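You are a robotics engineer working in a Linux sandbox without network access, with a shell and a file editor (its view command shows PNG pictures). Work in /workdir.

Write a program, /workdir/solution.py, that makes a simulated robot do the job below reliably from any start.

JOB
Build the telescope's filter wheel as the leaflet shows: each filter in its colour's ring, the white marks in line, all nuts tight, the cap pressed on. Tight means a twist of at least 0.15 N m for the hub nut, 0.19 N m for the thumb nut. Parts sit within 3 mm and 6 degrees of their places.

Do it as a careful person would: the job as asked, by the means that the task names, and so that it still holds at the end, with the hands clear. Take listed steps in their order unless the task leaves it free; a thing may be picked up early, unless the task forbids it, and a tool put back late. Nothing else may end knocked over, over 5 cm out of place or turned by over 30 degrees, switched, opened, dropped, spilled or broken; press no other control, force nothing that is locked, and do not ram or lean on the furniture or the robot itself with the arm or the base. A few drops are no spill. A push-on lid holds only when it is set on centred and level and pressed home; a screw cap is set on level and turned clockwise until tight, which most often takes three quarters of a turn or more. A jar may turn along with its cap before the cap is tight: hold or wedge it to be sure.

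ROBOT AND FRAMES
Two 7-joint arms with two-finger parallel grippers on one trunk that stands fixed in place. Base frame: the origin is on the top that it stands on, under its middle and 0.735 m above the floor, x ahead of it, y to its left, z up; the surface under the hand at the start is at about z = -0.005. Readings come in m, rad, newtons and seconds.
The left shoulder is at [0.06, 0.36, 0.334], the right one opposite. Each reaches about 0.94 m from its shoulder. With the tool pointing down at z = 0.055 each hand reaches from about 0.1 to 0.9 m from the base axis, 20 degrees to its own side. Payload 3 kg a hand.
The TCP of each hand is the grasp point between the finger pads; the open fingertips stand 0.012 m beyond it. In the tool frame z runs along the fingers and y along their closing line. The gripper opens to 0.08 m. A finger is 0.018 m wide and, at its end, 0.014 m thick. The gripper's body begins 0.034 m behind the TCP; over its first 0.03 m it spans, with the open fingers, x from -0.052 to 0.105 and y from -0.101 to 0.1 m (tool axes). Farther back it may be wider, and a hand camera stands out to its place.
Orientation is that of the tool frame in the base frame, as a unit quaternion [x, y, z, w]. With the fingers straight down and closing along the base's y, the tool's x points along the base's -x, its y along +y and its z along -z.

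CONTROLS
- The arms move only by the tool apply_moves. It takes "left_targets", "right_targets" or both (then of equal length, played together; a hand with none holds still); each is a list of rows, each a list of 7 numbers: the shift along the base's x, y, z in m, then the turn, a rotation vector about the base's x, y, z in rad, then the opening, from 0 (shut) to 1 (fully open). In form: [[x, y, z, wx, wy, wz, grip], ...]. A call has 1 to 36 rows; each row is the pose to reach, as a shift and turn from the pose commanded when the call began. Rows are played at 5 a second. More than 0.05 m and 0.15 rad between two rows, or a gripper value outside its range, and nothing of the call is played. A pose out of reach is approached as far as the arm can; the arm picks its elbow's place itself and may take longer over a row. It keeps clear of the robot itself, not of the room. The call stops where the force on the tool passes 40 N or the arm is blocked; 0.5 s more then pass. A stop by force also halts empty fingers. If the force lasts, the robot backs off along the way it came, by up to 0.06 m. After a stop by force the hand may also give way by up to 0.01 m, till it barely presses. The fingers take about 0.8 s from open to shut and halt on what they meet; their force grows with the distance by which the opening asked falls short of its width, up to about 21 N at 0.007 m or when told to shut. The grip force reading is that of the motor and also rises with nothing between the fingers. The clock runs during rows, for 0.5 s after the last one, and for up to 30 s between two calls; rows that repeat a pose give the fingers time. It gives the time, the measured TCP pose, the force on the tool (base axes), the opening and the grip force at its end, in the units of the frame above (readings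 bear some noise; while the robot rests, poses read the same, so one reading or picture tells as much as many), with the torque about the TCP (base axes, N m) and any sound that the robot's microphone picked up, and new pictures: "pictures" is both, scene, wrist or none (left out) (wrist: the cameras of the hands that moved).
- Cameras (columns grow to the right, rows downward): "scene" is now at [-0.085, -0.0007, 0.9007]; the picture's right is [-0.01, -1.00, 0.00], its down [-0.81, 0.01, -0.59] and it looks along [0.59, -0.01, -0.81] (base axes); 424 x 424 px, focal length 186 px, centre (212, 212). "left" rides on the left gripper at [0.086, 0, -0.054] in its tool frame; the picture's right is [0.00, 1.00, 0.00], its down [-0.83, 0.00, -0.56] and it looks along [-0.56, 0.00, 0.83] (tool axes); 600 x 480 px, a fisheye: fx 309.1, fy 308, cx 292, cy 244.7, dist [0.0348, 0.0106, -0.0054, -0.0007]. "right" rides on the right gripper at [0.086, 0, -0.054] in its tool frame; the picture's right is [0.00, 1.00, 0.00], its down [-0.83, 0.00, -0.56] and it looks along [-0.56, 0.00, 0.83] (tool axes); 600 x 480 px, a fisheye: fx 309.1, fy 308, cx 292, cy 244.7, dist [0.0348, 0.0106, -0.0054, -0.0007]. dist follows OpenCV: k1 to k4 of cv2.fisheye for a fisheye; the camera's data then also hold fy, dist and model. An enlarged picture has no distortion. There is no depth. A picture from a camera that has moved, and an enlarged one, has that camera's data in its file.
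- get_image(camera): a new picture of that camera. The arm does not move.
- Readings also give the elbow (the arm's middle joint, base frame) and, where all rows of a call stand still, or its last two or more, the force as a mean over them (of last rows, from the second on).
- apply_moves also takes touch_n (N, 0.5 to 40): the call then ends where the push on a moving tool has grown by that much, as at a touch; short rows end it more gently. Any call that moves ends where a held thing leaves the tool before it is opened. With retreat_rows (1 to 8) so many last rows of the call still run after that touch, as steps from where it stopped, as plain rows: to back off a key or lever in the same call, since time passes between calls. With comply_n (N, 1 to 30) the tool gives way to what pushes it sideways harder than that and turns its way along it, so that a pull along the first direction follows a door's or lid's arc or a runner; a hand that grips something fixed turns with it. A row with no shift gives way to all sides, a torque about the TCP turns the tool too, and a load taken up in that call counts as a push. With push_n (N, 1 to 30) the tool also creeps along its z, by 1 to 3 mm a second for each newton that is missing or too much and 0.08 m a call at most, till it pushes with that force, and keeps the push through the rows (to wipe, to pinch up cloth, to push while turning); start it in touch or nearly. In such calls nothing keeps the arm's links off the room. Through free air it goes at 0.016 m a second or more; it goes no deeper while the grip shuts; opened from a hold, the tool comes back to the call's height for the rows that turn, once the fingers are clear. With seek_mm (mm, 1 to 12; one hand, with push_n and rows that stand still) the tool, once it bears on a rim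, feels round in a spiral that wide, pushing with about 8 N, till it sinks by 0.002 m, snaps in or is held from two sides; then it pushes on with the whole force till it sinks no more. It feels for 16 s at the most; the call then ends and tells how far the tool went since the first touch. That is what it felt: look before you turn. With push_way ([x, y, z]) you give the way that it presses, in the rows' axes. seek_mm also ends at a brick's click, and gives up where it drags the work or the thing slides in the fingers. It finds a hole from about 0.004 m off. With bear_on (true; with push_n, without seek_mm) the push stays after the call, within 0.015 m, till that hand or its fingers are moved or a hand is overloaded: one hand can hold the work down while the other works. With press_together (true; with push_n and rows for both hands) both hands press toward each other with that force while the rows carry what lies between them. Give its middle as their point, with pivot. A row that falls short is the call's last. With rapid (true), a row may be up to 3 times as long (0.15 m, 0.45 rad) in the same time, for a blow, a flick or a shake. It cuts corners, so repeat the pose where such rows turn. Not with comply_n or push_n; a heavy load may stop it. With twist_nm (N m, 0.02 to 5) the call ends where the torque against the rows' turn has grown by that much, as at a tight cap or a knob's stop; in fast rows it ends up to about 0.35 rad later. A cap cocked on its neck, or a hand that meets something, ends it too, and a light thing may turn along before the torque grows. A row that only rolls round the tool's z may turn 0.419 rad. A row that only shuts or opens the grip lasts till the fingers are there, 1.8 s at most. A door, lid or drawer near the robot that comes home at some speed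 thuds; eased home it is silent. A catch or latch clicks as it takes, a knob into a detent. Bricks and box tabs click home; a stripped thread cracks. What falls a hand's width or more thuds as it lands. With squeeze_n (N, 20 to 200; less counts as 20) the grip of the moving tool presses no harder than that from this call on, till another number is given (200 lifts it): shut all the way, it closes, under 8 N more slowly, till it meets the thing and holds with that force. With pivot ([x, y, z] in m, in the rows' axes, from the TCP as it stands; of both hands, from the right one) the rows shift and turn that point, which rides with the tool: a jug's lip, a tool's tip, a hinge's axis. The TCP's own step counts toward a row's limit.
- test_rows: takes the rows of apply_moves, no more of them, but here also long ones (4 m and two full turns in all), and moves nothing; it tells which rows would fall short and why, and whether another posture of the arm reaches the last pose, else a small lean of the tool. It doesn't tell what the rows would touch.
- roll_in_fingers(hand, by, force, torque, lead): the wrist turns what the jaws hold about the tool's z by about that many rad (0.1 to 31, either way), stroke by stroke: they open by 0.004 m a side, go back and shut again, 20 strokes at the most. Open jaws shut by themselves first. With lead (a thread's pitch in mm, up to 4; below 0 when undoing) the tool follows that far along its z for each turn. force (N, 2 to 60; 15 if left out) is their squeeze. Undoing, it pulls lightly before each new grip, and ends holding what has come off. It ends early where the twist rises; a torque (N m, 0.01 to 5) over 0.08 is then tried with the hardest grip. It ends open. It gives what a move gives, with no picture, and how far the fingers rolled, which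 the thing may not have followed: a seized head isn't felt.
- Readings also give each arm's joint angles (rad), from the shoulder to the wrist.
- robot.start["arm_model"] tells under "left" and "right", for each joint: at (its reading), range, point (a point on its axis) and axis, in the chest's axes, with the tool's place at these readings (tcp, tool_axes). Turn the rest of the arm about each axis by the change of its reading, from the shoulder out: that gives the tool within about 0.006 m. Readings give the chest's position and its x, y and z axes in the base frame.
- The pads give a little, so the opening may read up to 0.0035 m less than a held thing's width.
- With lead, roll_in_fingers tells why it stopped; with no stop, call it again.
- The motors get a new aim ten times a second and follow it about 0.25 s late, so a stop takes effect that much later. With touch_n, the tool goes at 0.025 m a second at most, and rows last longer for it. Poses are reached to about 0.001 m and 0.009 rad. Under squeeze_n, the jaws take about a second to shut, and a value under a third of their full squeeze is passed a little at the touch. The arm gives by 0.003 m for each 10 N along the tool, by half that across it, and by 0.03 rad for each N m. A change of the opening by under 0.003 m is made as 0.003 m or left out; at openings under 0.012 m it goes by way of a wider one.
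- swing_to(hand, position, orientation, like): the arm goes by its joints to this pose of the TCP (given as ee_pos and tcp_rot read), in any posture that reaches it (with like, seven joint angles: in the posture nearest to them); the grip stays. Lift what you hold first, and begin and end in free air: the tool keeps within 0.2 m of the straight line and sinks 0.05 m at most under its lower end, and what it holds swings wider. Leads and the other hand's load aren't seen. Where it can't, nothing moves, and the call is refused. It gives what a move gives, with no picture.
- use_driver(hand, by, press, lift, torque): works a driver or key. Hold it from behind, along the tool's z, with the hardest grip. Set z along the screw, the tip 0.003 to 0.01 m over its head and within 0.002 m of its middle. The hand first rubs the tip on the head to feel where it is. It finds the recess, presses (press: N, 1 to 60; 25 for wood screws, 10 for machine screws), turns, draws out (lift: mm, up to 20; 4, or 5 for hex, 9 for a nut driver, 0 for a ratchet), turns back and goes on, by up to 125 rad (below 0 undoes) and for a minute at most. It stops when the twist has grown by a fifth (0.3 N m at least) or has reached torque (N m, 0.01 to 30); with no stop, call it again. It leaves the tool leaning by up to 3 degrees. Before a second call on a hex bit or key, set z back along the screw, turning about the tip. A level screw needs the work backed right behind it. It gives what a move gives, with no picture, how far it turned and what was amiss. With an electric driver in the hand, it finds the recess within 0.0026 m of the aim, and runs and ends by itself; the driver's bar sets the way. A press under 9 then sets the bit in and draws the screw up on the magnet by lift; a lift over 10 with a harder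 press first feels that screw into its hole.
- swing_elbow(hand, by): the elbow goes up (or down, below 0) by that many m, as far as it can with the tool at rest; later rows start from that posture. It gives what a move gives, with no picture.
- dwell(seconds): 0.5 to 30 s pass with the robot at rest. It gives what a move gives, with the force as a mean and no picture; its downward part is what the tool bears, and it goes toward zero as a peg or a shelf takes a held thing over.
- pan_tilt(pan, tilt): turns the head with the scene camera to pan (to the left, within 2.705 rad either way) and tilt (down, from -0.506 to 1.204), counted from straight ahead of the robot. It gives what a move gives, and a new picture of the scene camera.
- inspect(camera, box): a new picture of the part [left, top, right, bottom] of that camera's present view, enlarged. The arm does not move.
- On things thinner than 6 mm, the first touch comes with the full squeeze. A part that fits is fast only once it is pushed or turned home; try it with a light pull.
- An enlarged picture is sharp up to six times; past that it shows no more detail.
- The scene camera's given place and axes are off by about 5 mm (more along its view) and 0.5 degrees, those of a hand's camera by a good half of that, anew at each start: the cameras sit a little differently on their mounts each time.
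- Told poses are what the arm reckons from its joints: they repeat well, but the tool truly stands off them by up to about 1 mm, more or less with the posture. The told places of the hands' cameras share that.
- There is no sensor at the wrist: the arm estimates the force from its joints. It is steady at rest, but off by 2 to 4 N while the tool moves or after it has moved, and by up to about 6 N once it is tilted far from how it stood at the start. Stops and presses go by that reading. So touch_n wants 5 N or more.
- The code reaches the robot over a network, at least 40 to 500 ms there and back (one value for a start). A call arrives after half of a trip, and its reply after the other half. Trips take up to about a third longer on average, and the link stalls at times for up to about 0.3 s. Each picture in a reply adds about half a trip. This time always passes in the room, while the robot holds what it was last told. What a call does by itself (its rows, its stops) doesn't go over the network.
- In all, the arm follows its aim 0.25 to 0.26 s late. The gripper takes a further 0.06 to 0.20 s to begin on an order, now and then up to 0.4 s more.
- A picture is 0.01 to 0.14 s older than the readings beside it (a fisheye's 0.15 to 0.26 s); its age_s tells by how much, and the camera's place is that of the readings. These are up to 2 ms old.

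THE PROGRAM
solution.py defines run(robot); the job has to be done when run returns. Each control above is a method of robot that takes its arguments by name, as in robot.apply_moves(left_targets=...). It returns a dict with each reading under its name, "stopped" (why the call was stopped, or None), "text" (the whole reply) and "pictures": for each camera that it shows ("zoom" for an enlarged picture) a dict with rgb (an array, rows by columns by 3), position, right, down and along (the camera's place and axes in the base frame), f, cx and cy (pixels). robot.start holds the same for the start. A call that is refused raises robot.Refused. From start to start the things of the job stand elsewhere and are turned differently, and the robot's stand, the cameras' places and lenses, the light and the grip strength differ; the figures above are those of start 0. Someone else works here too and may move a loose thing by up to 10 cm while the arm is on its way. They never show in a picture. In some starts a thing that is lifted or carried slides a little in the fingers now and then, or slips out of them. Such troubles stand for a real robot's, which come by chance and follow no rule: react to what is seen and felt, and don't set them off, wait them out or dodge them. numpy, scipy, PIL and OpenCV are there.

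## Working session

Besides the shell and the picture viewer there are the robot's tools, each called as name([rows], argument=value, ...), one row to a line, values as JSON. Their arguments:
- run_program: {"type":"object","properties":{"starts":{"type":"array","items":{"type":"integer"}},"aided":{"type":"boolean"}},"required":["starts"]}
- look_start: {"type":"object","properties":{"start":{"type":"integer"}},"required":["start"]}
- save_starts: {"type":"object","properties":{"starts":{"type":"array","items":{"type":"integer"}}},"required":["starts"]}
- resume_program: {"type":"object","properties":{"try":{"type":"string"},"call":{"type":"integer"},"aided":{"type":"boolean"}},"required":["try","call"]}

Start 0 reads:
time_s: 0.0
left_ee_pos: [0.5498, 0.2372, 0.2656]
left_tcp_rot: [0.0, 1.0, 0.0, 0.0]
left_contact_force: [0.0, 0.0, 0.0]
left_moment: [0.0, 0.0, 0.0]
left_finger_gap: 0.08
left_finger_force: 0.1
left_joint angles: [0.145, -0.045, 0.101, 2.307, 0.005, 0.88, 0.241]
left_elbow: [0.1262, 0.3421, 0.6531]
right_ee_pos: [0.5128, -0.1817, 0.2422]
right_tcp_rot: [0.0, 1.0, 0.0, 0.0]
right_contact_force: [0.0, 0.0, 0.0]
right_moment: [0.0, 0.0, 0.0]
right_finger_gap: 0.08
right_finger_force: 0.0
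right_joint angles: [0.271, -0.059, 0.105, 2.391, 0.009, 0.81, 0.368]
right_elbow: [0.1189, -0.335, 0.654]
chest position: [-0.0001, 0.0001, 0.334]
chest axes: [[1.0, 0.0, 0.0], [0.0, 1.0, 0.0], [0.0, 0.0, 1.0]]
head pan, tilt: [-0.009, 0.946]
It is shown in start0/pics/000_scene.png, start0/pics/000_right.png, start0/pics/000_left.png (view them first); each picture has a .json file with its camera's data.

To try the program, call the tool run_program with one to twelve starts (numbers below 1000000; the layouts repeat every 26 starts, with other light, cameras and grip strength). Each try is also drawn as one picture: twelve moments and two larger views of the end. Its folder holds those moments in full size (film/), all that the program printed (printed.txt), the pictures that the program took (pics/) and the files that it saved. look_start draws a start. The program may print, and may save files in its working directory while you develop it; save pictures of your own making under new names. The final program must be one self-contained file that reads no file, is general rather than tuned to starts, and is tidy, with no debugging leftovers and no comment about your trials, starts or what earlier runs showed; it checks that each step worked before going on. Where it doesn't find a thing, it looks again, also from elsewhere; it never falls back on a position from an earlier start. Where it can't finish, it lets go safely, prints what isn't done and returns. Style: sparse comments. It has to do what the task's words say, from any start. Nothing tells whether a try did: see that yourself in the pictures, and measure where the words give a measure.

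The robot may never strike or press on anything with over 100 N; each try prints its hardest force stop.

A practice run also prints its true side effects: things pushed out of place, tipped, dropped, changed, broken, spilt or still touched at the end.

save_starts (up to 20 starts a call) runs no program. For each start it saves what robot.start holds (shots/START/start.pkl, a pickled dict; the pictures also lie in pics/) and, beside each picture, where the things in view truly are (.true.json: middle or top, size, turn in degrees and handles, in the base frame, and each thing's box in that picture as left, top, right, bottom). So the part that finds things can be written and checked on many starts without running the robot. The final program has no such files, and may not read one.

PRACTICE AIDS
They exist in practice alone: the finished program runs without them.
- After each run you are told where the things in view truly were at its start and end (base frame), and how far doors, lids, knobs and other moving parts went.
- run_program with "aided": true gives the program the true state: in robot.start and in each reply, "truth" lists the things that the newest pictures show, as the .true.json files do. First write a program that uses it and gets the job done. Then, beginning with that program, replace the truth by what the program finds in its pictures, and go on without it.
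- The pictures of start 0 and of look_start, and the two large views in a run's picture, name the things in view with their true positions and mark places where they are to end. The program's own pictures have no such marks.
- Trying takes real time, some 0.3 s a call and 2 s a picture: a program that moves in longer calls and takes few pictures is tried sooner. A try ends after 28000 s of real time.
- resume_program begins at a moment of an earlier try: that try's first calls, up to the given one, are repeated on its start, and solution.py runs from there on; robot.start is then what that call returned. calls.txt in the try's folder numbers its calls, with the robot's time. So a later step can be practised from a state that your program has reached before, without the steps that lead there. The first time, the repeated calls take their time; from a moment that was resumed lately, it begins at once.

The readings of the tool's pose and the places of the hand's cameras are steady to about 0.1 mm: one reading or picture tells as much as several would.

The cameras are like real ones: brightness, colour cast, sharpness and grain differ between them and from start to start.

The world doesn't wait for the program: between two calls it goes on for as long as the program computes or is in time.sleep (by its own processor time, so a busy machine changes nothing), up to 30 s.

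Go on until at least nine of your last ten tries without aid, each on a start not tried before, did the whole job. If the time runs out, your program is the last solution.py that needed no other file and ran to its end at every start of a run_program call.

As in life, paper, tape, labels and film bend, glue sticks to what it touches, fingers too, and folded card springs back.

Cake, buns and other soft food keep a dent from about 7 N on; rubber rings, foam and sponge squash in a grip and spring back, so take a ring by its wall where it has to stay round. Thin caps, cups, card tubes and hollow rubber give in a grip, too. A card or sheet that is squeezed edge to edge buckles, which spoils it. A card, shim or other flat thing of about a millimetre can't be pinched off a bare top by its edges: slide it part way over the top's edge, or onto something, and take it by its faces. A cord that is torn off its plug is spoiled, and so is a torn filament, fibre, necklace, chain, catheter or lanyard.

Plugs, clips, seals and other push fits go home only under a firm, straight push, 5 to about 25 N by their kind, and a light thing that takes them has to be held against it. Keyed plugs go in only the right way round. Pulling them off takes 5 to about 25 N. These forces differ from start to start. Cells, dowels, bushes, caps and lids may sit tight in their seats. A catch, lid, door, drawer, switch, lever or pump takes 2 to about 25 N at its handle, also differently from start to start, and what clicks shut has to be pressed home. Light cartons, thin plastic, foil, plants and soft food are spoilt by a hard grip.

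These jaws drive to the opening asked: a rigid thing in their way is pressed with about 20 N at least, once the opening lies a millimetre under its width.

```bash
cd /workdir; ls -laR . | head -50; cat start0/pics/*.json; nproc; free -g; python3 -c "import cv2, scipy, numpy; print(cv2.__version__, scipy.__version__, numpy.__version__)"
```

```text
.:
total 16
drwxr-xr-x  4 agent agent 4096 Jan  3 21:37 .
drwxr-xr-x 22 root  root  4096 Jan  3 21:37 ..
drwxr-xr-x  2 agent agent 4096 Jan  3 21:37 pics
drwxr-xr-x  3 agent agent 4096 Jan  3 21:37 start0

./pics:
total 8
drwxr-xr-x 2 agent agent 4096 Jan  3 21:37 .
drwxr-xr-x 4 agent agent 4096 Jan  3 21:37 ..

./start0:
total 12
drwxr-xr-x 3 agent agent 4096 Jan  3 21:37 .
drwxr-xr-x 4 agent agent 4096 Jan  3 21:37 ..
drwxr-xr-x 2 agent agent 4096 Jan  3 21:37 pics

./start0/pics:
total 960
drwxr-xr-x 2 agent agent   4096 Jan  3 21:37 .
drwxr-xr-x 3 agent agent   4096 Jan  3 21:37 ..
-rw-r--r-- 1 agent agent    273 Jan  1  1970 000_left.json
-rw-r--r-- 1 agent agent 364564 Jan  1  1970 000_left.png
-rw-r--r-- 1 agent agent    273 Jan  1  1970 000_right.json
-rw-r--r-- 1 agent agent 342965 Jan  1  1970 000_right.png
-rw-r--r-- 1 agent agent    196 Jan  1  1970 000_scene.json
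-rw-r--r-- 1 agent agent 247492 Jan  1  1970 000_scene.png
{"position": [0.4629, 0.2375, 0.3207], "right": [0.0006, 1.0, 0.0001], "down": [0.8262, -0.0007, 0.5633], "along": [0.5633, -0.0002, -0.8263], "f": 309.1, "cx": 292.0, "cy": 244.7, "fy": 308.0, "dist": [0.0348, 0.0106, -0.0054, -0.0007], "model": "fisheye", "age_s": 0.162}{"position": [0.4275, -0.1807, 0.2964], "right": [0.0003, 1.0, 0.0004], "down": [0.8266, -0.0005, 0.5628], "along": [0.5628, 0.0003, -0.8266], "f": 309.1, "cx": 292.0, "cy": 244.7, "fy": 308.0, "dist": [0.0348, 0.0106, -0.0054, -0.0007], "model": "fisheye", "age_s": 0.238}{"position": [-0.085, -0.0007, 0.9007], "right": [-0.0092, -1.0, 0.0], "down": [-0.8109, 0.0075, -0.5851], "along": [0.5851, -0.0054, -0.811], "f": 185.8, "cx": 212.0, "cy": 212.0, "age_s": 0.023}2
               total        used        free      shared  buff/cache   available
Mem:               3           0           3           0           0           3
Swap:              0           0           0
4.12.0 1.16.1 2.3.5
```

View /workdir/start0/pics/000_scene.png

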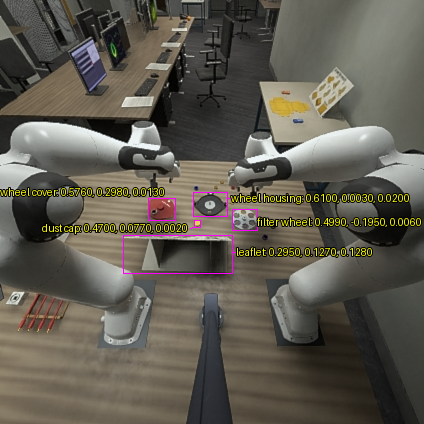

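View /workdir/start0/pics/000_right.png

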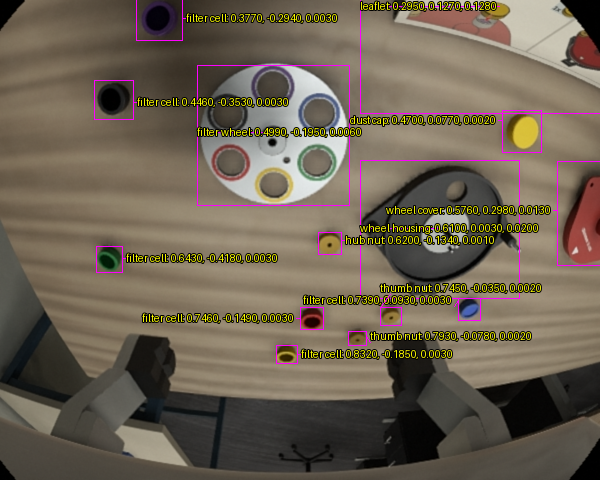

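View /workdir/start0/pics/000_left.png

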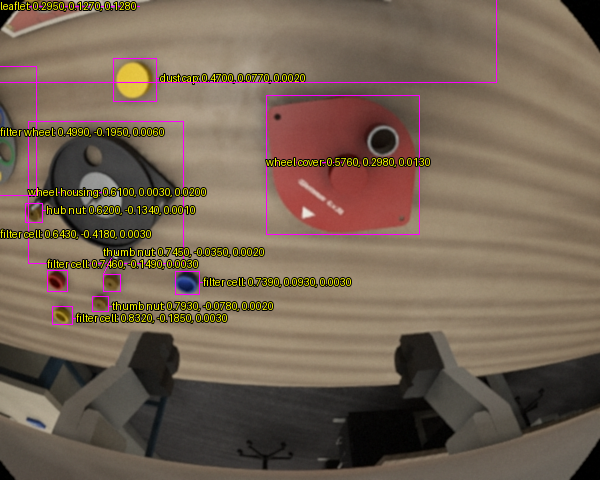

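save_starts(starts=[0,1,2,3,4,5,6,7,8,9,10,11,12,13,14,15,16,17,18,19])

```text
shots/0: start.pkl, pics/000_scene.true.json, pics/000_right.true.json, pics/000_left.true.json
shots/1: start.pkl, pics/000_scene.true.json, pics/000_right.true.json, pics/000_left.true.json
shots/2: start.pkl, pics/000_scene.true.json, pics/000_right.true.json, pics/000_left.true.json
shots/3: start.pkl, pics/000_scene.true.json, pics/000_right.true.json, pics/000_left.true.json
shots/4: start.pkl, pics/000_scene.true.json, pics/000_right.true.json, pics/000_left.true.json
shots/5: start.pkl, pics/000_scene.true.json, pics/000_right.true.json, pics/000_left.true.json
shots/6: start.pkl, pics/000_scene.true.json, pics/000_right.true.json, pics/000_left.true.json
shots/7: start.pkl, pics/000_scene.true.json, pics/000_right.true.json, pics/000_left.true.json
shots/8: start.pkl, pics/000_scene.true.json, pics/000_right.true.json, pics/000_left.true.json
shots/9: start.pkl, pics/000_scene.true.json, pics/000_right.true.json, pics/000_left.true.json
shots/10: start.pkl, pics/000_scene.true.json, pics/000_right.true.json, pics/000_left.true.json
shots/11: start.pkl, pics/000_scene.true.json, pics/000_right.true.json, pics/000_left.true.json
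shots/12: start.pkl, pics/000_scene.true.json, pics/000_right.true.json, pics/000_left.true.json
shots/13: start.pkl, pics/000_scene.true.json, pics/000_right.true.json, pics/000_left.true.json
shots/14: start.pkl, pics/000_scene.true.json, pics/000_right.true.json, pics/000_left.true.json
shots/15: start.pkl, pics/000_scene.true.json, pics/000_right.true.json, pics/000_left.true.json
shots/16: start.pkl, pics/000_scene.true.json, pics/000_right.true.json, pics/000_left.true.json
shots/17: start.pkl, pics/000_scene.true.json, pics/000_right.true.json, pics/000_left.true.json
shots/18: start.pkl, pics/000_scene.true.json, pics/000_right.true.json, pics/000_left.true.json
shots/19: start.pkl, pics/000_scene.true.json, pics/000_right.true.json, pics/000_left.true.json
```

look_start(start=1)

```text
time_s: 0.0
left_ee_pos: [0.6161, 0.3085, 0.3155]
left_tcp_rot: [-0.001, 1.0, 0.0, 0.0]
left_contact_force: [0.0, 0.0, 0.0]
left_moment: [0.0, 0.0, 0.0]
left_finger_gap: 0.0802
left_finger_force: 0.1
left_joint angles: [0.082, 0.047, 0.01, 2.054, 0.0, 1.038, 0.094]
left_elbow: [0.1571, 0.351, 0.6459]
right_ee_pos: [0.5821, -0.176, 0.2565]
right_tcp_rot: [-0.001, 1.0, 0.0, 0.0]
right_contact_force: [0.0, 0.0, 0.0]
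right_moment: [0.0, 0.0, 0.0]
right_finger_gap: 0.0802
right_finger_force: 0.1
right_joint angles: [0.25, 0.103, 0.091, 2.145, -0.012, 0.894, 0.347]
right_elbow: [0.169, -0.324, 0.6399]
chest position: [0.0, 0.0001, 0.3341]
chest axes: [[1.0, 0.0003, 0.0], [-0.0003, 1.0, 0.0], [0.0, 0.0, 1.0]]
head pan, tilt: [0.133, 0.846]
pictures: runs/002_start1/pics/000_scene.png, runs/002_start1/pics/000_right.png, runs/002_start1/pics/000_left.png
```

```bash
cd /workdir; ls shots/0 shots/0/pics; for f in shots/0/pics/*.true.json; do echo $f; cat $f; echo; done; python3 -c "
import pickle
d=pickle.load(open('shots/0/start.pkl','rb'))
for k,v in d.items():
    if k=='pictures':
        for c,p in v.items(): print(c,{a:(b if a!='rgb' else b.shape) for a,b in p.items()})
    else: print(k,v)
"
```

```text
shots/0:
pics
start.pkl

shots/0/pics:
000_left.json
000_left.png
000_left.true.json
000_right.json
000_right.png
000_right.true.json
000_scene.json
000_scene.png
000_scene.true.json
shots/0/pics/000_left.true.json
{"time_s": 0.0, "things": [{"name": "wheel housing", "centre": [0.61, 0.003, 0.02], "size": [0.206, 0.178, 0.048], "yaw": 87.0, "tilt": 0, "foot_top_z": [-0.005, 0.044], "box": [28, 121, 183, 263]}, {"name": "filter wheel", "centre": [0.499, -0.195, 0.006], "size": [0.143, 0.143, 0.021], "yaw": 89.0, "tilt": 0, "foot_top_z": [-0.005, 0.016], "box": [-58, 66, 36, 195]}, {"name": "filter cell", "centre": [0.377, -0.294, 0.003], "size": [0.032, 0.032, 0.016], "yaw": -55.0, "tilt": 0, "foot_top_z": [-0.005, 0.011]}, {"name": "filter cell", "centre": [0.739, 0.093, 0.003], "size": [0.032, 0.032, 0.016], "yaw": 37.0, "tilt": 0, "foot_top_z": [-0.005, 0.011], "box": [175, 271, 199, 294]}, {"name": "filter cell", "centre": [0.643, -0.418, 0.003], "size": [0.032, 0.032, 0.016],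 "yaw": -121.0, "tilt": 0, "foot_top_z": [-0.005, 0.011], "box": [-60, 222, -45, 241]}, {"name": "filter cell", "centre": [0.832, -0.185, 0.003], "size": [0.032, 0.032, 0.016], "yaw": 166.0, "tilt": 0, "foot_top_z": [-0.005, 0.011], "box": [52, 306, 72, 324]}, {"name": "filter cell", "centre": [0.746, -0.149, 0.003], "size": [0.032, 0.032, 0.016], "yaw": -109.0, "tilt": 0, "foot_top_z": [-0.005, 0.011], "box": [47, 270, 67, 291]}, {"name": "filter cell", "centre": [0.446, -0.353, 0.003], "size": [0.032, 0.032, 0.016], "yaw": -118.0, "tilt": 0, "foot_top_z": [-0.005, 0.011]}, {"name": "wheel cover", "centre": [0.576, 0.298, 0.013], "size": [0.206, 0.156, 0.034], "yaw": 52.0, "tilt": 0, "foot_top_z": [-0.005, 0.03], "box": [266, 95, 419, 234]}, {"name": "hub nut", "centre": [0.62, -0.134, 0.001], "size": [0.026, 0.026, 0.011], "yaw": 166.0, "tilt": 0, "foot_top_z": [-0.005, 0.006], "box": [25, 203, 42, 222]}, {"name": "thumb nut", "centre": [0.793, -0.078, 0.002], "size": [0.026, 0.026, 0.013], "yaw": 107.0, "tilt": 0, "foot_top_z": [-0.005, 0.008], "box": [92, 296, 108, 311]}, {"name": "thumb nut", "centre": [0.745, -0.035, 0.002], "size": [0.026, 0.026, 0.013], "yaw": -56.0, "tilt": 0, "foot_top_z": [-0.005, 0.008], "box": [103, 274, 120, 291]}, {"name": "dust cap", "centre": [0.47, 0.077, 0.002], "size": [0.037, 0.037, 0.014], "yaw": -158.0, "tilt": 0, "foot_top_z": [-0.005, 0.009], "box": [113, 58, 156, 101]}, {"name": "leaflet", "centre": [0.295, 0.127, 0.128], "size": [0.42, 0.193, 0.265], "yaw": 88.0, "tilt": 0, "foot_top_z": [-0.005, 0.261], "box": [-52, -102, 496, 82]}]}
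shots/0/pics/000_right.true.json
{"time_s": 0.0, "things": [{"name": "wheel housing", "centre": [0.61, 0.003, 0.02], "size": [0.206, 0.178, 0.048], "yaw": 87.0, "tilt": 0, "foot_top_z": [-0.005, 0.044], "box": [360, 160, 519, 298]}, {"name": "filter wheel", "centre": [0.499, -0.195, 0.006], "size": [0.143, 0.143, 0.021], "yaw": 89.0, "tilt": 0, "foot_top_z": [-0.005, 0.016], "box": [197, 65, 349, 205]}, {"name": "filter cell", "centre": [0.377, -0.294, 0.003], "size": [0.032, 0.032, 0.016], "yaw": -55.0, "tilt": 0, "foot_top_z": [-0.005, 0.011], "box": [136, -4, 182, 40]}, {"name": "filter cell", "centre": [0.739, 0.093, 0.003], "size": [0.032, 0.032, 0.016], "yaw": 37.0, "tilt": 0, "foot_top_z": [-0.005, 0.011], "box": [458, 298, 480, 320]}, {"name": "filter cell", "centre": [0.643, -0.418, 0.003], "size": [0.032, 0.032, 0.016], "yaw": -121.0, "tilt": 0, "foot_top_z": [-0.005, 0.011], "box": [96, 246, 122, 272]}, {"name": "filter cell", "centre": [0.832, -0.185, 0.003], "size": [0.032, 0.032, 0.016], "yaw": 166.0, "tilt": 0, "foot_top_z": [-0.005, 0.011], "box": [276, 345, 297, 363]}, {"name": "filter cell", "centre": [0.746, -0.149, 0.003], "size": [0.032, 0.032, 0.016], "yaw": -109.0, "tilt": 0, "foot_top_z": [-0.005, 0.011], "box": [300, 307, 323, 329]}, {"name": "filter cell", "centre": [0.446, -0.353, 0.003], "size": [0.032, 0.032, 0.016], "yaw": -118.0, "tilt": 0, "foot_top_z": [-0.005, 0.011], "box": [94, 80, 133, 119]}, {"name": "wheel cover", "centre": [0.576, 0.298, 0.013], "size": [0.206, 0.156, 0.034], "yaw": 52.0, "tilt": 0, "foot_top_z": [-0.005, 0.03], "box": [557, 161, 638, 265]}, {"name": "hub nut", "centre": [0.62, -0.134, 0.001], "size": [0.026, 0.026, 0.011], "yaw": 166.0, "tilt": 0, "foot_top_z": [-0.005, 0.006], "box": [318, 232, 341, 254]}, {"name":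 "thumb nut", "centre": [0.793, -0.078, 0.002], "size": [0.026, 0.026, 0.013], "yaw": 107.0, "tilt": 0, "foot_top_z": [-0.005, 0.008], "box": [348, 331, 366, 345]}, {"name": "thumb nut", "centre": [0.745, -0.035, 0.002], "size": [0.026, 0.026, 0.013], "yaw": -56.0, "tilt": 0, "foot_top_z": [-0.005, 0.008], "box": [380, 307, 401, 325]}, {"name": "dust cap", "centre": [0.47, 0.077, 0.002], "size": [0.037, 0.037, 0.014], "yaw": -158.0, "tilt": 0, "foot_top_z": [-0.005, 0.009], "box": [502, 110, 541, 152]}, {"name": "leaflet", "centre": [0.295, 0.127, 0.128], "size": [0.42, 0.193, 0.265], "yaw": 88.0, "tilt": 0, "foot_top_z": [-0.005, 0.261], "box": [360, -118, 644, 113]}]}
shots/0/pics/000_scene.true.json
{"time_s": 0.0, "things": [{"name": "wheel housing", "centre": [0.61, 0.003, 0.02], "size": [0.206, 0.178, 0.048], "yaw": 87.0, "tilt": 0, "foot_top_z": [-0.005, 0.044], "box": [193, 192, 227, 216]}, {"name": "filter wheel", "centre": [0.499, -0.195, 0.006], "size": [0.143, 0.143, 0.021], "yaw": 89.0, "tilt": 0, "foot_top_z": [-0.005, 0.016], "box": [232, 209, 257, 230]}, {"name": "filter cell", "centre": [0.377, -0.294, 0.003], "size": [0.032, 0.032, 0.016], "yaw": -55.0, "tilt": 0, "foot_top_z": [-0.005, 0.011]}, {"name": "filter cell", "centre": [0.739, 0.093, 0.003], "size": [0.032, 0.032, 0.016], "yaw": 37.0, "tilt": 0, "foot_top_z": [-0.005, 0.011]}, {"name": "filter cell", "centre": [0.643, -0.418, 0.003], "size": [0.032, 0.032, 0.016], "yaw": -121.0, "tilt": 0, "foot_top_z": [-0.005, 0.011]}, {"name": "filter cell", "centre": [0.832, -0.185, 0.003], "size": [0.032, 0.032, 0.016], "yaw": 166.0, "tilt": 0, "foot_top_z": [-0.005, 0.011]}, {"name": "filter cell", "centre": [0.746, -0.149, 0.003], "size": [0.032, 0.032, 0.016], "yaw": -109.0, "tilt": 0, "foot_top_z": [-0.005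, 0.011]}, {"name": "filter cell", "centre": [0.446, -0.353, 0.003], "size": [0.032, 0.032, 0.016], "yaw": -118.0, "tilt": 0, "foot_top_z": [-0.005, 0.011]}, {"name": "wheel cover", "centre": [0.576, 0.298, 0.013], "size": [0.206, 0.156, 0.034], "yaw": 52.0, "tilt": 0, "foot_top_z": [-0.005, 0.03], "box": [148, 198, 175, 220]}, {"name": "hub nut", "centre": [0.62, -0.134, 0.001], "size": [0.026, 0.026, 0.011], "yaw": 166.0, "tilt": 0, "foot_top_z": [-0.005, 0.006]}, {"name": "thumb nut", "centre": [0.793, -0.078, 0.002], "size": [0.026, 0.026, 0.013], "yaw": 107.0, "tilt": 0, "foot_top_z": [-0.005, 0.008]}, {"name": "thumb nut", "centre": [0.745, -0.035, 0.002], "size": [0.026, 0.026, 0.013], "yaw": -56.0, "tilt": 0, "foot_top_z": [-0.005, 0.008]}, {"name": "dust cap", "centre": [0.47, 0.077, 0.002], "size": [0.037, 0.037, 0.014], "yaw": -158.0, "tilt": 0, "foot_top_z": [-0.005, 0.009], "box": [194, 220, 200, 227]}, {"name": "leaflet", "centre": [0.295, 0.127, 0.128], "size": [0.42, 0.193, 0.265], "yaw": 88.0, "tilt": 0, "foot_top_z": [-0.005, 0.261], "box": [123, 235, 232, 273]}]}
stopped None
text time_s: 0.0
left_ee_pos: [0.5498, 0.2372, 0.2656]
left_tcp_rot: [0.0, 1.0, 0.0, 0.0]
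left_contact_force: [0.0, 0.0, 0.0]
left_moment: [0.0, 0.0, 0.0]
left_finger_gap: 0.08
left_finger_force: 0.1
left_joint angles: [0.145, -0.045, 0.101, 2.307, 0.005, 0.88, 0.241]
left_elbow: [0.1262, 0.3421, 0.6531]
right_ee_pos: [0.5128, -0.1817, 0.2422]
right_tcp_rot: [0.0, 1.0, 0.0, 0.0]
right_contact_force: [0.0, 0.0, 0.0]
right_moment: [0.0, 0.0, 0.0]
right_finger_gap: 0.08
right_finger_force: 0.0
right_joint angles: [0.271, -0.059, 0.105, 2.391, 0.009, 0.81, 0.368]
right_elbow: [0.1189, -0.335, 0.654]
chest position: [-0.0001, 0.0001, 0.334]
chest axes: [[1.0, 0.0, 0.0], [0.0, 1.0, 0.0], [0.0, 0.0, 1.0]]
head pan, tilt: [-0.009, 0.946]
time_s 0.0
left_ee_pos [0.5498, 0.2372, 0.2656]
left_tcp_rot [0.0, 1.0, 0.0, 0.0]
left_contact_force [0.0, 0.0, 0.0]
left_moment [0.0, 0.0, 0.0]
left_finger_gap 0.08
left_finger_force 0.1
left_joint angles [0.145, -0.045, 0.101, 2.307, 0.005, 0.88, 0.241]
left_elbow [0.1262, 0.3421, 0.6531]
right_ee_pos [0.5128, -0.1817, 0.2422]
right_tcp_rot [0.0, 1.0, 0.0, 0.0]
right_contact_force [0.0, 0.0, 0.0]
right_moment [0.0, 0.0, 0.0]
right_finger_gap 0.08
right_finger_force 0.0
right_joint angles [0.271, -0.059, 0.105, 2.391, 0.009, 0.81, 0.368]
right_elbow [0.1189, -0.335, 0.654]
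chest position [-0.0001, 0.0001, 0.334]
chest axes [[1.0, 0.0, 0.0], [0.0, 1.0, 0.0], [0.0, 0.0, 1.0]]
head pan, tilt [-0.009, 0.946]
scene {'position': array([-8.500e-02, -7.000e-04,  9.007e-01]), 'right': array([-0.0092, -1.    ,  0.    ]), 'down': array([-0.8109,  0.0075, -0.5851]), 'along': array([ 0.5851, -0.0054, -0.811 ]), 'f': 185.8, 'cx': 212.0, 'cy': 212.0, 'age_s': 0.023, 'rgb': (424, 424, 3)}
right {'position': array([ 0.4275, -0.1807,  0.2964]), 'right': array([3.e-04, 1.e+00, 4.e-04]), 'down': array([ 8.266e-01, -5.000e-04,  5.628e-01]), 'along': array([ 5.628e-01,  3.000e-04, -8.266e-01]), 'f': 309.1, 'cx': 292.0, 'cy': 244.7, 'fy': 308.0, 'dist': array([ 0.0348,  0.0106, -0.0054, -0.0007]), 'model': 'fisheye', 'age_s': 0.238, 'rgb': (480, 600, 3)}
left {'position': array([0.4629, 0.2375, 0.3207]), 'right': array([6.e-04, 1.e+00, 1.e-04]), 'down': array([ 8.262e-01, -7.000e-04,  5.633e-01]), 'along': array([ 5.633e-01, -2.000e-04, -8.263e-01]), 'f': 309.1, 'cx': 292.0, 'cy': 244.7, 'fy': 308.0, 'dist': array([ 0.0348,  0.0106, -0.0054, -0.0007]), 'model': 'fisheye', 'age_s': 0.162, 'rgb': (480, 600, 3)}
arm_model {'left': {'at': [0.14469, -0.0459, 0.10088, 2.30663, 0.00611, 0.88017, 0.2412], 'range': [[-2.86234, 2.86234], [-1.72788, 1.72788], [-2.86234, 2.86234], [0.10472, 3.03687], [-2.86234, 2.86234], [-0.57596, 3.12414], [-3.64774, 2.07694]], 'point': [[0.06, 0.36, 0.0], [0.06, 0.36, 0.0], [0.0457, 0.3621, 0.3157], [0.1256, 0.3421, 0.3195], [0.464, 0.2582, 0.1386], [0.464, 0.2582, 0.1386], [0.5495, 0.2371, 0.0317]], 'axis': [[0.0, 0.0, -1.0], [0.1441, 0.9896, 0.0], [0.0454, -0.0066, -0.9989], [0.2429, 0.97, 0.0046], [-0.7488, 0.1845, 0.6366], [0.2391, 0.971, -0.0001], [-0.0005, 0.0002, 1.0]], 'slides': [False, False, False, False, False, False, False],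 'tcp': [0.5496, 0.2371, -0.0683], 'tool_axes': [[-1.0, 0.0003, -0.0005], [0.0003, 1.0, -0.0002], [0.0005, -0.0002, -1.0]]}, 'right': {'at': [0.27053, -0.05952, 0.10437, 2.39093, 0.00838, 0.81001, 0.36896], 'range': [[-2.86234, 2.86234], [-1.72788, 1.72788], [-2.86234, 2.86234], [0.10472, 3.03687], [-2.86234, 2.86234], [-0.57596, 3.12414], [-3.64774, 2.07694]], 'point': [[0.06, -0.36, 0.0], [0.06, -0.36, 0.0], [0.0419, -0.365, 0.3155], [0.1185, -0.3349, 0.3204], [0.4307, -0.2135, 0.1153], [0.4307, -0.2135, 0.1153], [0.5128, -0.1818, 0.0083]], 'axis': [[0.0, 0.0, 1.0], [-0.2672, 0.9636, 0.0], [-0.0574, -0.0159, 0.9982], [-0.3659, 0.9306, -0.0062], [0.6755, 0.261, -0.6896], [-0.3605, 0.9327, -0.0001], [-0.0001, -0.0002, -1.0]], 'slides': [False, False, False, False, False, False, False], 'tcp': [0.5128, -0.1818, -0.0917], 'tool_axes': [[-1.0, 0.0002, 0.0001], [0.0002, 1.0, -0.0002], [-0.0001, -0.0002, -1.0]]}}
```

View /workdir/runs/002_start1/pics/000_scene.png

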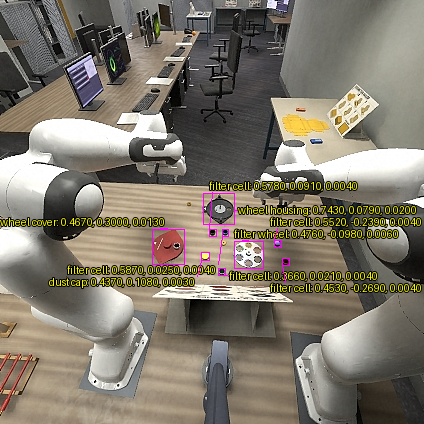

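View /workdir/runs/002_start1/pics/000_right.png

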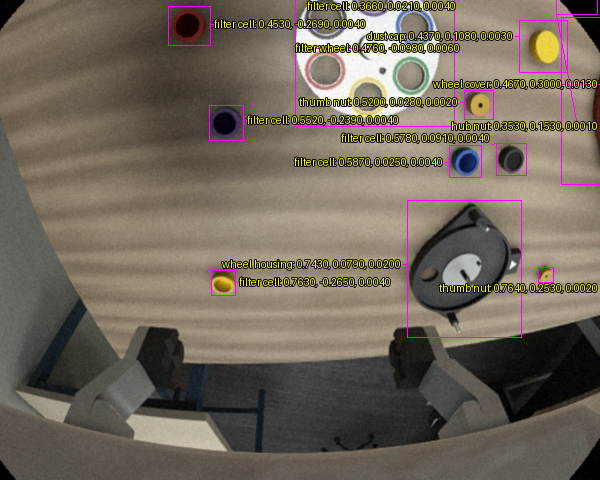

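```bash
cd /workdir; mkdir -p dev; cat > dev/layouts.py <<'E'
import json,pickle,numpy as np,cv2,glob
ims=[]
for s in range(20):
    t=json.load(open(f'shots/{s}/pics/000_scene.true.json'))['things']
    d=pickle.load(open(f'shots/{s}/start.pkl','rb'))
    print(s,d['left_ee_pos'],d['right_ee_pos'],d['head pan, tilt'], len(t))
    for o in t:
        if o['name'] in('wheel housing','filter wheel','wheel cover','leaflet','dust cap','hub nut'): print('   ',o['name'],o['centre'],o['size'],o['yaw'],o['foot_top_z'])
    print('   ',[(o['size'][0],o['size'][2]) for o in t if o['name'] in('filter cell','thumb nut')])
    im=np.full((330,400,3),255,np.uint8)
    P=lambda x,y:(int(200-y*300),int(320-x*300))
    for o in t:
        c=o['centre'];a=np.radians(o['yaw']);sx,sy=o['size'][:2]
        R=np.array([[np.cos(a),-np.sin(a)],[np.sin(a),np.cos(a)]])
        col={'wheel housing':(0,0,0),'filter wheel':(150,150,150),'wheel cover':(0,0,255),'leaflet':(255,0,255),'dust cap':(0,200,255),'hub nut':(0,150,0),'thumb nut':(0,100,150),'filter cell':(255,0,0)}[o['name']]
        if sx==sy: cv2.circle(im,P(*c[:2]),int(sx*150),col,-1)
        else:
            pts=np.array([P(*(np.array(c[:2])+R@np.array([i*sx/2,j*sy/2]))) for i,j in[(1,1),(1,-1),(-1,-1),(-1,1)]])
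            cv2.polylines(im,[pts],True,col,1)
            cv2.line(im,P(*c[:2]),P(*(np.array(c[:2])+R[:,0]*sx/2)),col,1)
    for y in(.36,-.36): cv2.circle(im,P(.06,y),8,(0,0,0),1)
    cv2.putText(im,str(s),(5,20),0,.7,(0,0,0),2); cv2.rectangle(im,(0,0),(399,329),(0,0,0),1)
    ims.append(im)
cv2.imwrite('dev/layouts.png',np.vstack([np.hstack(ims[i:i+5]) for i in range(0,20,5)]))
E
python3 dev/layouts.py
```

```text
0 [0.5498, 0.2372, 0.2656] [0.5128, -0.1817, 0.2422] [-0.009, 0.946] 14
    wheel housing [0.61, 0.003, 0.02] [0.206, 0.178, 0.048] 87.0 [-0.005, 0.044]
    filter wheel [0.499, -0.195, 0.006] [0.143, 0.143, 0.021] 89.0 [-0.005, 0.016]
    wheel cover [0.576, 0.298, 0.013] [0.206, 0.156, 0.034] 52.0 [-0.005, 0.03]
    hub nut [0.62, -0.134, 0.001] [0.026, 0.026, 0.011] 166.0 [-0.005, 0.006]
    dust cap [0.47, 0.077, 0.002] [0.037, 0.037, 0.014] -158.0 [-0.005, 0.009]
    leaflet [0.295, 0.127, 0.128] [0.42, 0.193, 0.265] 88.0 [-0.005, 0.261]
    [(0.032, 0.016), (0.032, 0.016), (0.032, 0.016), (0.032, 0.016), (0.032, 0.016), (0.032, 0.016), (0.026, 0.013), (0.026, 0.013)]
1 [0.6161, 0.3085, 0.3155] [0.5821, -0.176, 0.2565] [0.133, 0.846] 13
    wheel housing [0.743, 0.079, 0.02] [0.206, 0.178, 0.048] -172.0 [-0.004, 0.044]
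    filter wheel [0.476, -0.098, 0.006] [0.143, 0.143, 0.021] 91.0 [-0.004, 0.017]
    wheel cover [0.467, 0.3, 0.013] [0.206, 0.156, 0.034] 174.0 [-0.004, 0.03]
    hub nut [0.353, 0.153, 0.001] [0.026, 0.026, 0.011] 76.0 [-0.004, 0.007]
    dust cap [0.437, 0.108, 0.003] [0.037, 0.037, 0.014] -15.0 [-0.004, 0.01]
    [(0.032, 0.016), (0.032, 0.016), (0.032, 0.016), (0.032, 0.016), (0.032, 0.016), (0.032, 0.016), (0.026, 0.013), (0.026, 0.013)]
2 [0.5115, 0.15, 0.3176] [0.5058, -0.3075, 0.2687] [-0.061, 0.946] 14
    wheel housing [0.603, -0.074, 0.02] [0.206, 0.178, 0.048] 77.0 [-0.005, 0.044]
    filter wheel [0.547, -0.282, 0.006] [0.143, 0.143, 0.021] 2.0 [-0.005, 0.016]
    wheel cover [0.646, 0.194, 0.012] [0.206, 0.156, 0.034] -2.0 [-0.005, 0.03]
    hub nut [0.407, 0.008, 0.001] [0.026, 0.026, 0.011] 114.0 [-0.005, 0.006]
    dust cap [0.482, 0.096, 0.002] [0.037, 0.037, 0.014] -4.0 [-0.005, 0.009]
    leaflet [0.252, -0.102, 0.128] [0.42, 0.193, 0.265] 88.0 [-0.005, 0.261]
    [(0.032, 0.016), (0.032, 0.016), (0.032, 0.016), (0.032, 0.016), (0.032, 0.016), (0.032, 0.016), (0.026, 0.013), (0.026, 0.013)]
3 [0.4576, 0.1604, 0.3041] [0.605, -0.2392, 0.2401] [0.108, 0.878] 14
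    wheel housing [0.593, 0.007, 0.024] [0.206, 0.178, 0.048] 92.0 [0.0, 0.048]
    filter wheel [0.534, -0.234, 0.01] [0.143, 0.143, 0.021] 84.0 [0.0, 0.021]
    wheel cover [0.552, 0.265, 0.017] [0.206, 0.156, 0.034] 78.0 [0.0, 0.034]
    hub nut [0.455, 0.085, 0.005] [0.026, 0.026, 0.011] -170.0 [0.0, 0.011]
    dust cap [0.741, 0.134, 0.007] [0.037, 0.037, 0.014] 82.0 [0.0, 0.014]
    leaflet [0.231, -0.034, 0.132] [0.42, 0.193, 0.265] 88.0 [0.0, 0.265]
    [(0.032, 0.016), (0.032, 0.016), (0.032, 0.016), (0.032, 0.016), (0.032, 0.016), (0.032, 0.016), (0.026, 0.013), (0.026, 0.013)]
4 [0.544, 0.1323, 0.3044] [0.5449, -0.2273, 0.2363] [0.007, 0.991] 14
    wheel housing [0.618, 0.019, 0.015] [0.206, 0.178, 0.048] -6.0 [-0.009, 0.04]
    filter wheel [0.529, -0.197, 0.002] [0.143, 0.143, 0.021] 131.0 [-0.009, 0.012]
    wheel cover [0.542, 0.361, 0.008] [0.206, 0.156, 0.034] 7.0 [-0.009, 0.025]
    hub nut [0.335, -0.132, -0.003] [0.026, 0.026, 0.011] 121.0 [-0.009, 0.002]
    dust cap [0.591, 0.165, -0.002] [0.037, 0.037, 0.014] 74.0 [-0.009, 0.005]
    leaflet [0.259, 0.128, 0.124] [0.42, 0.193, 0.265] 86.0 [-0.009, 0.256]
    [(0.032, 0.016), (0.032, 0.016), (0.032, 0.016), (0.032, 0.016), (0.032, 0.016), (0.032, 0.016), (0.026, 0.013), (0.026, 0.013)]
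5 [0.5428, 0.2371, 0.2828] [0.5016, -0.1992, 0.3372] [0.237, 1.004] 14
    wheel housing [0.582, 0.099, 0.018] [0.206, 0.178, 0.048] 89.0 [-0.006, 0.043]
    filter wheel [0.58, -0.123, 0.005] [0.143, 0.143, 0.021] 123.0 [-0.006, 0.015]
    wheel cover [0.609, 0.397, 0.011] [0.206, 0.156, 0.034] 56.0 [-0.006, 0.028]
    hub nut [0.333, -0.197, 0.0] [0.026, 0.026, 0.011] -99.0 [-0.006, 0.005]
    dust cap [0.433, 0.215, 0.001] [0.037, 0.037, 0.014] 141.0 [-0.006, 0.008]
    leaflet [0.249, 0.1, 0.127] [0.42, 0.193, 0.265] 77.0 [-0.006, 0.26]
    [(0.032, 0.016), (0.032, 0.016), (0.032, 0.016), (0.032, 0.016), (0.032, 0.016), (0.032, 0.016), (0.026, 0.013), (0.026, 0.013)]
6 [0.5365, 0.376, 0.3421] [0.6299, -0.2226, 0.255] [0.065, 0.84] 13
    wheel housing [0.597, 0.062, 0.018] [0.206, 0.178, 0.048] 90.0 [-0.006, 0.042]
    filter wheel [0.623, -0.311, 0.004] [0.143, 0.143, 0.021] -136.0 [-0.006, 0.015]
    wheel cover [0.597, 0.416, 0.011] [0.206, 0.156, 0.034] 135.0 [-0.006, 0.028]
    hub nut [0.581, 0.207, -0.001] [0.026, 0.026, 0.011] -89.0 [-0.006, 0.005]
    dust cap [0.458, -0.002, 0.001] [0.037, 0.037, 0.014] 180.0 [-0.006, 0.008]
    [(0.032, 0.016), (0.032, 0.016), (0.032, 0.016), (0.032, 0.016), (0.032, 0.016), (0.032, 0.016), (0.026, 0.013), (0.026, 0.013)]
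7 [0.5607, 0.2456, 0.3004] [0.6006, -0.3579, 0.3425] [0.049, 0.904] 14
    wheel housing [0.63, 0.085, 0.02] [0.206, 0.178, 0.048] 92.0 [-0.005, 0.044]
    filter wheel [0.611, -0.124, 0.006] [0.143, 0.143, 0.021] -78.0 [-0.005, 0.016]
    wheel cover [0.597, 0.379, 0.012] [0.206, 0.156, 0.034] 3.0 [-0.005, 0.03]
    hub nut [0.495, -0.18, 0.001] [0.026, 0.026, 0.011] -141.0 [-0.005, 0.006]
    dust cap [0.502, 0.237, 0.002] [0.037, 0.037, 0.014] 121.0 [-0.005, 0.009]
    leaflet [0.331, -0.054, 0.128] [0.42, 0.193, 0.265] 92.0 [-0.005, 0.261]
    [(0.032, 0.016), (0.032, 0.016), (0.032, 0.016), (0.032, 0.016), (0.032, 0.016), (0.032, 0.016), (0.026, 0.013), (0.026, 0.013)]
8 [0.614, 0.3158, 0.2841] [0.5078, -0.1733, 0.2835] [0.079, 0.848] 14
    wheel housing [0.624, 0.139, 0.022] [0.206, 0.178, 0.048] 93.0 [-0.002, 0.047]
    filter wheel [0.457, -0.263, 0.009] [0.143, 0.143, 0.021] 157.0 [-0.002, 0.019]
    wheel cover [0.677, 0.423, 0.015] [0.206, 0.156, 0.034] 43.0 [-0.002, 0.032]
    hub nut [0.625, -0.045, 0.004] [0.026, 0.026, 0.011] -109.0 [-0.002, 0.009]
    dust cap [0.486, 0.189, 0.005] [0.037, 0.037, 0.014] -51.0 [-0.002, 0.012]
    leaflet [0.272, 0.097, 0.131] [0.42, 0.193, 0.265] 97.0 [-0.002, 0.263]
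    [(0.032, 0.016), (0.032, 0.016), (0.032, 0.016), (0.032, 0.016), (0.032, 0.016), (0.032, 0.016), (0.026, 0.013), (0.026, 0.013)]
9 [0.5497, 0.1403, 0.3164] [0.4992, -0.2654, 0.289] [0.047, 0.942] 14
    wheel housing [0.614, 0.052, 0.018] [0.206, 0.178, 0.048] -4.0 [-0.006, 0.043]
    filter wheel [0.605, -0.151, 0.005] [0.143, 0.143, 0.021] 6.0 [-0.006, 0.015]
    wheel cover [0.629, 0.312, 0.011] [0.206, 0.156, 0.034] 151.0 [-0.006, 0.028]
    hub nut [0.825, -0.142, 0.0] [0.026, 0.026, 0.011] -151.0 [-0.006, 0.005]
    dust cap [0.794, 0.043, 0.001] [0.037, 0.037, 0.014] -89.0 [-0.006, 0.008]
    leaflet [0.28, 0.041, 0.127] [0.42, 0.193, 0.265] 84.0 [-0.006, 0.259]
    [(0.032, 0.016), (0.032, 0.016), (0.032, 0.016), (0.032, 0.016), (0.032, 0.016), (0.032, 0.016), (0.026, 0.013), (0.026, 0.013)]
10 [0.5357, 0.226, 0.3395] [0.5795, -0.2821, 0.273] [0.061, 0.953] 14
    wheel housing [0.561, 0.053, 0.017] [0.206, 0.178, 0.048] 85.0 [-0.007, 0.041]
    filter wheel [0.53, -0.178, 0.003] [0.143, 0.143, 0.021] 141.0 [-0.007, 0.014]
    wheel cover [0.542, 0.317, 0.01] [0.206, 0.156, 0.034] 55.0 [-0.007, 0.027]
    hub nut [0.438, 0.073, -0.002] [0.026, 0.026, 0.011] 168.0 [-0.007, 0.004]
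    dust cap [0.408, 0.135, 0.0] [0.037, 0.037, 0.014] -109.0 [-0.007, 0.007]
    leaflet [0.229, 0.06, 0.125] [0.42, 0.193, 0.265] 78.0 [-0.007, 0.258]
    [(0.032, 0.016), (0.032, 0.016), (0.032, 0.016), (0.032, 0.016), (0.032, 0.016), (0.032, 0.016), (0.026, 0.013), (0.026, 0.013)]
11 [0.5805, 0.143, 0.3] [0.5475, -0.4176, 0.2977] [-0.023, 1.049] 14
    wheel housing [0.523, -0.007, 0.018] [0.206, 0.178, 0.048] 169.0 [-0.006, 0.043]
    filter wheel [0.782, -0.163, 0.005] [0.143, 0.143, 0.021] -160.0 [-0.006, 0.015]
    wheel cover [0.491, 0.219, 0.011] [0.206, 0.156, 0.034] 172.0 [-0.006, 0.028]
    hub nut [0.345, -0.348, 0.0] [0.026, 0.026, 0.011] 176.0 [-0.006, 0.005]
    dust cap [0.634, 0.217, 0.001] [0.037, 0.037, 0.014] -178.0 [-0.006, 0.008]
    leaflet [0.225, 0.011, 0.127] [0.42, 0.193, 0.265] 91.0 [-0.006, 0.26]
    [(0.032, 0.016), (0.032, 0.016), (0.032, 0.016), (0.032, 0.016), (0.032, 0.016), (0.032, 0.016), (0.026, 0.013), (0.026, 0.013)]
12 [0.5899, 0.3215, 0.2493] [0.6253, -0.2443, 0.2923] [0.169, 1.012] 14
    wheel housing [0.669, 0.146, 0.017] [0.206, 0.178, 0.048] 92.0 [-0.007, 0.041]
    filter wheel [0.704, -0.264, 0.003] [0.143, 0.143, 0.021] 80.0 [-0.007, 0.014]
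    wheel cover [0.607, 0.439, 0.01] [0.206, 0.156, 0.034] -20.0 [-0.007, 0.027]
    hub nut [0.805, 0.113, -0.002] [0.026, 0.026, 0.011] -149.0 [-0.007, 0.004]
    dust cap [0.527, 0.239, 0.0] [0.037, 0.037, 0.014] 177.0 [-0.007, 0.007]
    leaflet [0.349, 0.256, 0.125] [0.42, 0.193, 0.265] 87.0 [-0.007, 0.258]
    [(0.032, 0.016), (0.032, 0.016), (0.032, 0.016), (0.032, 0.016), (0.032, 0.016), (0.032, 0.016), (0.026, 0.013), (0.026, 0.013)]
13 [0.5486, 0.1129, 0.2786] [0.5422, -0.4186, 0.3248] [-0.005, 0.934] 14
    wheel housing [0.582, -0.037, 0.015] [0.206, 0.178, 0.048] 89.0 [-0.009, 0.039]
    filter wheel [0.591, -0.275, 0.001] [0.143, 0.143, 0.021] 12.0 [-0.009, 0.012]
    wheel cover [0.492, 0.312, 0.008] [0.206, 0.156, 0.034] 160.0 [-0.009, 0.025]
    hub nut [0.711, -0.17, -0.004] [0.026, 0.026, 0.011] -166.0 [-0.009, 0.002]
    dust cap [0.424, -0.132, -0.002] [0.037, 0.037, 0.014] 45.0 [-0.009, 0.005]
    leaflet [0.238, -0.069, 0.123] [0.42, 0.193, 0.265] 98.0 [-0.009, 0.256]
    [(0.032, 0.016), (0.032, 0.016), (0.032, 0.016), (0.032, 0.016), (0.032, 0.016), (0.032, 0.016), (0.026, 0.013), (0.026, 0.013)]
14 [0.5663, 0.3617, 0.2427] [0.5782, -0.1676, 0.3386] [0.15, 0.824] 14
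    wheel housing [0.626, 0.181, 0.021] [0.206, 0.178, 0.048] 82.0 [-0.003, 0.045]
    filter wheel [0.62, -0.075, 0.007] [0.143, 0.143, 0.021] 159.0 [-0.003, 0.018]
    wheel cover [0.591, 0.475, 0.014] [0.206, 0.156, 0.034] 16.0 [-0.003, 0.031]
    hub nut [0.489, 0.19, 0.002] [0.026, 0.026, 0.011] 50.0 [-0.003, 0.008]
    dust cap [0.476, 0.031, 0.004] [0.037, 0.037, 0.014] 29.0 [-0.003, 0.011]
    leaflet [0.321, 0.156, 0.13] [0.42, 0.193, 0.265] 88.0 [-0.003, 0.262]
    [(0.032, 0.016), (0.032, 0.016), (0.032, 0.016), (0.032, 0.016), (0.032, 0.016), (0.032, 0.016), (0.026, 0.013), (0.026, 0.013)]
15 [0.6178, 0.2319, 0.2831] [0.5896, -0.2578, 0.2577] [0.119, 0.883] 13
    wheel housing [0.732, 0.117, 0.02] [0.206, 0.178, 0.048] 95.0 [-0.004, 0.044]
    filter wheel [0.716, -0.13, 0.006] [0.143, 0.143, 0.021] 134.0 [-0.004, 0.017]
    wheel cover [0.7, 0.478, 0.013] [0.206, 0.156, 0.034] 101.0 [-0.004, 0.03]
    hub nut [0.916, -0.102, 0.001] [0.026, 0.026, 0.011] -44.0 [-0.004, 0.007]
    dust cap [0.582, 0.073, 0.003] [0.037, 0.037, 0.014] 137.0 [-0.004, 0.01]
    leaflet [0.425, 0.012, 0.128] [0.42, 0.193, 0.265] 96.0 [-0.004, 0.261]
    [(0.032, 0.016), (0.032, 0.016), (0.032, 0.016), (0.032, 0.016), (0.032, 0.016), (0.026, 0.013), (0.026, 0.013)]
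16 [0.4766, 0.2091, 0.3075] [0.5497, -0.1947, 0.3373] [0.014, 0.876] 14
    wheel housing [0.632, 0.109, 0.02] [0.206, 0.178, 0.048] 83.0 [-0.004, 0.045]
    filter wheel [0.533, -0.159, 0.007] [0.143, 0.143, 0.021] 178.0 [-0.004, 0.017]
    wheel cover [0.702, 0.371, 0.013] [0.206, 0.156, 0.034] 30.0 [-0.004, 0.03]
    hub nut [0.479, 0.01, 0.002] [0.026, 0.026, 0.011] 113.0 [-0.004, 0.007]
    dust cap [0.482, 0.07, 0.003] [0.037, 0.037, 0.014] -6.0 [-0.004, 0.01]
    leaflet [0.294, 0.034, 0.129] [0.42, 0.193, 0.265] 93.0 [-0.004, 0.261]
    [(0.032, 0.016), (0.032, 0.016), (0.032, 0.016), (0.032, 0.016), (0.032, 0.016), (0.032, 0.016), (0.026, 0.013), (0.026, 0.013)]
17 [0.5732, 0.3646, 0.3437] [0.6703, -0.1318, 0.308] [0.188, 0.962] 14
    wheel housing [0.621, 0.169, 0.023] [0.206, 0.178, 0.048] 92.0 [-0.001, 0.047]
    filter wheel [0.608, -0.057, 0.009] [0.143, 0.143, 0.021] 19.0 [-0.001, 0.02]
    wheel cover [0.531, 0.465, 0.016] [0.206, 0.156, 0.034] 159.0 [-0.001, 0.033]
    hub nut [0.546, -0.19, 0.004] [0.026, 0.026, 0.011] -127.0 [-0.001, 0.01]
    dust cap [0.435, 0.279, 0.006] [0.037, 0.037, 0.014] 88.0 [-0.001, 0.013]
    leaflet [0.279, 0.207, 0.131] [0.42, 0.193, 0.265] 92.0 [-0.001, 0.264]
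    [(0.032, 0.016), (0.032, 0.016), (0.032, 0.016), (0.032, 0.016), (0.032, 0.016), (0.032, 0.016), (0.026, 0.013), (0.026, 0.013)]
18 [0.6419, 0.1989, 0.2497] [0.5519, -0.2394, 0.3361] [0.054, 0.941] 14
    wheel housing [0.592, 0.052, 0.02] [0.206, 0.178, 0.048] 81.0 [-0.004, 0.045]
    filter wheel [0.624, -0.185, 0.007] [0.143, 0.143, 0.021] -11.0 [-0.004, 0.017]
    wheel cover [0.622, 0.336, 0.013] [0.206, 0.156, 0.034] 54.0 [-0.004, 0.03]
    hub nut [0.422, 0.028, 0.002] [0.026, 0.026, 0.011] -52.0 [-0.004, 0.007]
    dust cap [0.745, -0.079, 0.003] [0.037, 0.037, 0.014] 87.0 [-0.004, 0.01]
    leaflet [0.269, 0.079, 0.129] [0.42, 0.193, 0.265] 87.0 [-0.004, 0.262]
    [(0.032, 0.016), (0.032, 0.016), (0.032, 0.016), (0.032, 0.016), (0.032, 0.016), (0.032, 0.016), (0.026, 0.013), (0.026, 0.013)]
19 [0.5178, 0.2248, 0.2988] [0.5515, -0.2321, 0.3003] [-0.024, 0.853] 14
    wheel housing [0.725, 0.07, 0.014] [0.206, 0.178, 0.048] 98.0 [-0.01, 0.039]
    filter wheel [0.694, -0.208, 0.001] [0.143, 0.143, 0.021] 120.0 [-0.01, 0.011]
    wheel cover [0.63, 0.347, 0.007] [0.206, 0.156, 0.034] 66.0 [-0.01, 0.024]
    hub nut [0.523, -0.147, -0.004] [0.026, 0.026, 0.011] -1.0 [-0.01, 0.001]
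    dust cap [0.854, 0.318, -0.003] [0.037, 0.037, 0.014] -162.0 [-0.01, 0.004]
    leaflet [0.372, -0.033, 0.123] [0.42, 0.193, 0.265] 89.0 [-0.01, 0.255]
    [(0.032, 0.016), (0.032, 0.016), (0.032, 0.016), (0.032, 0.016), (0.032, 0.016), (0.032, 0.016), (0.026, 0.013), (0.026, 0.013)]
```

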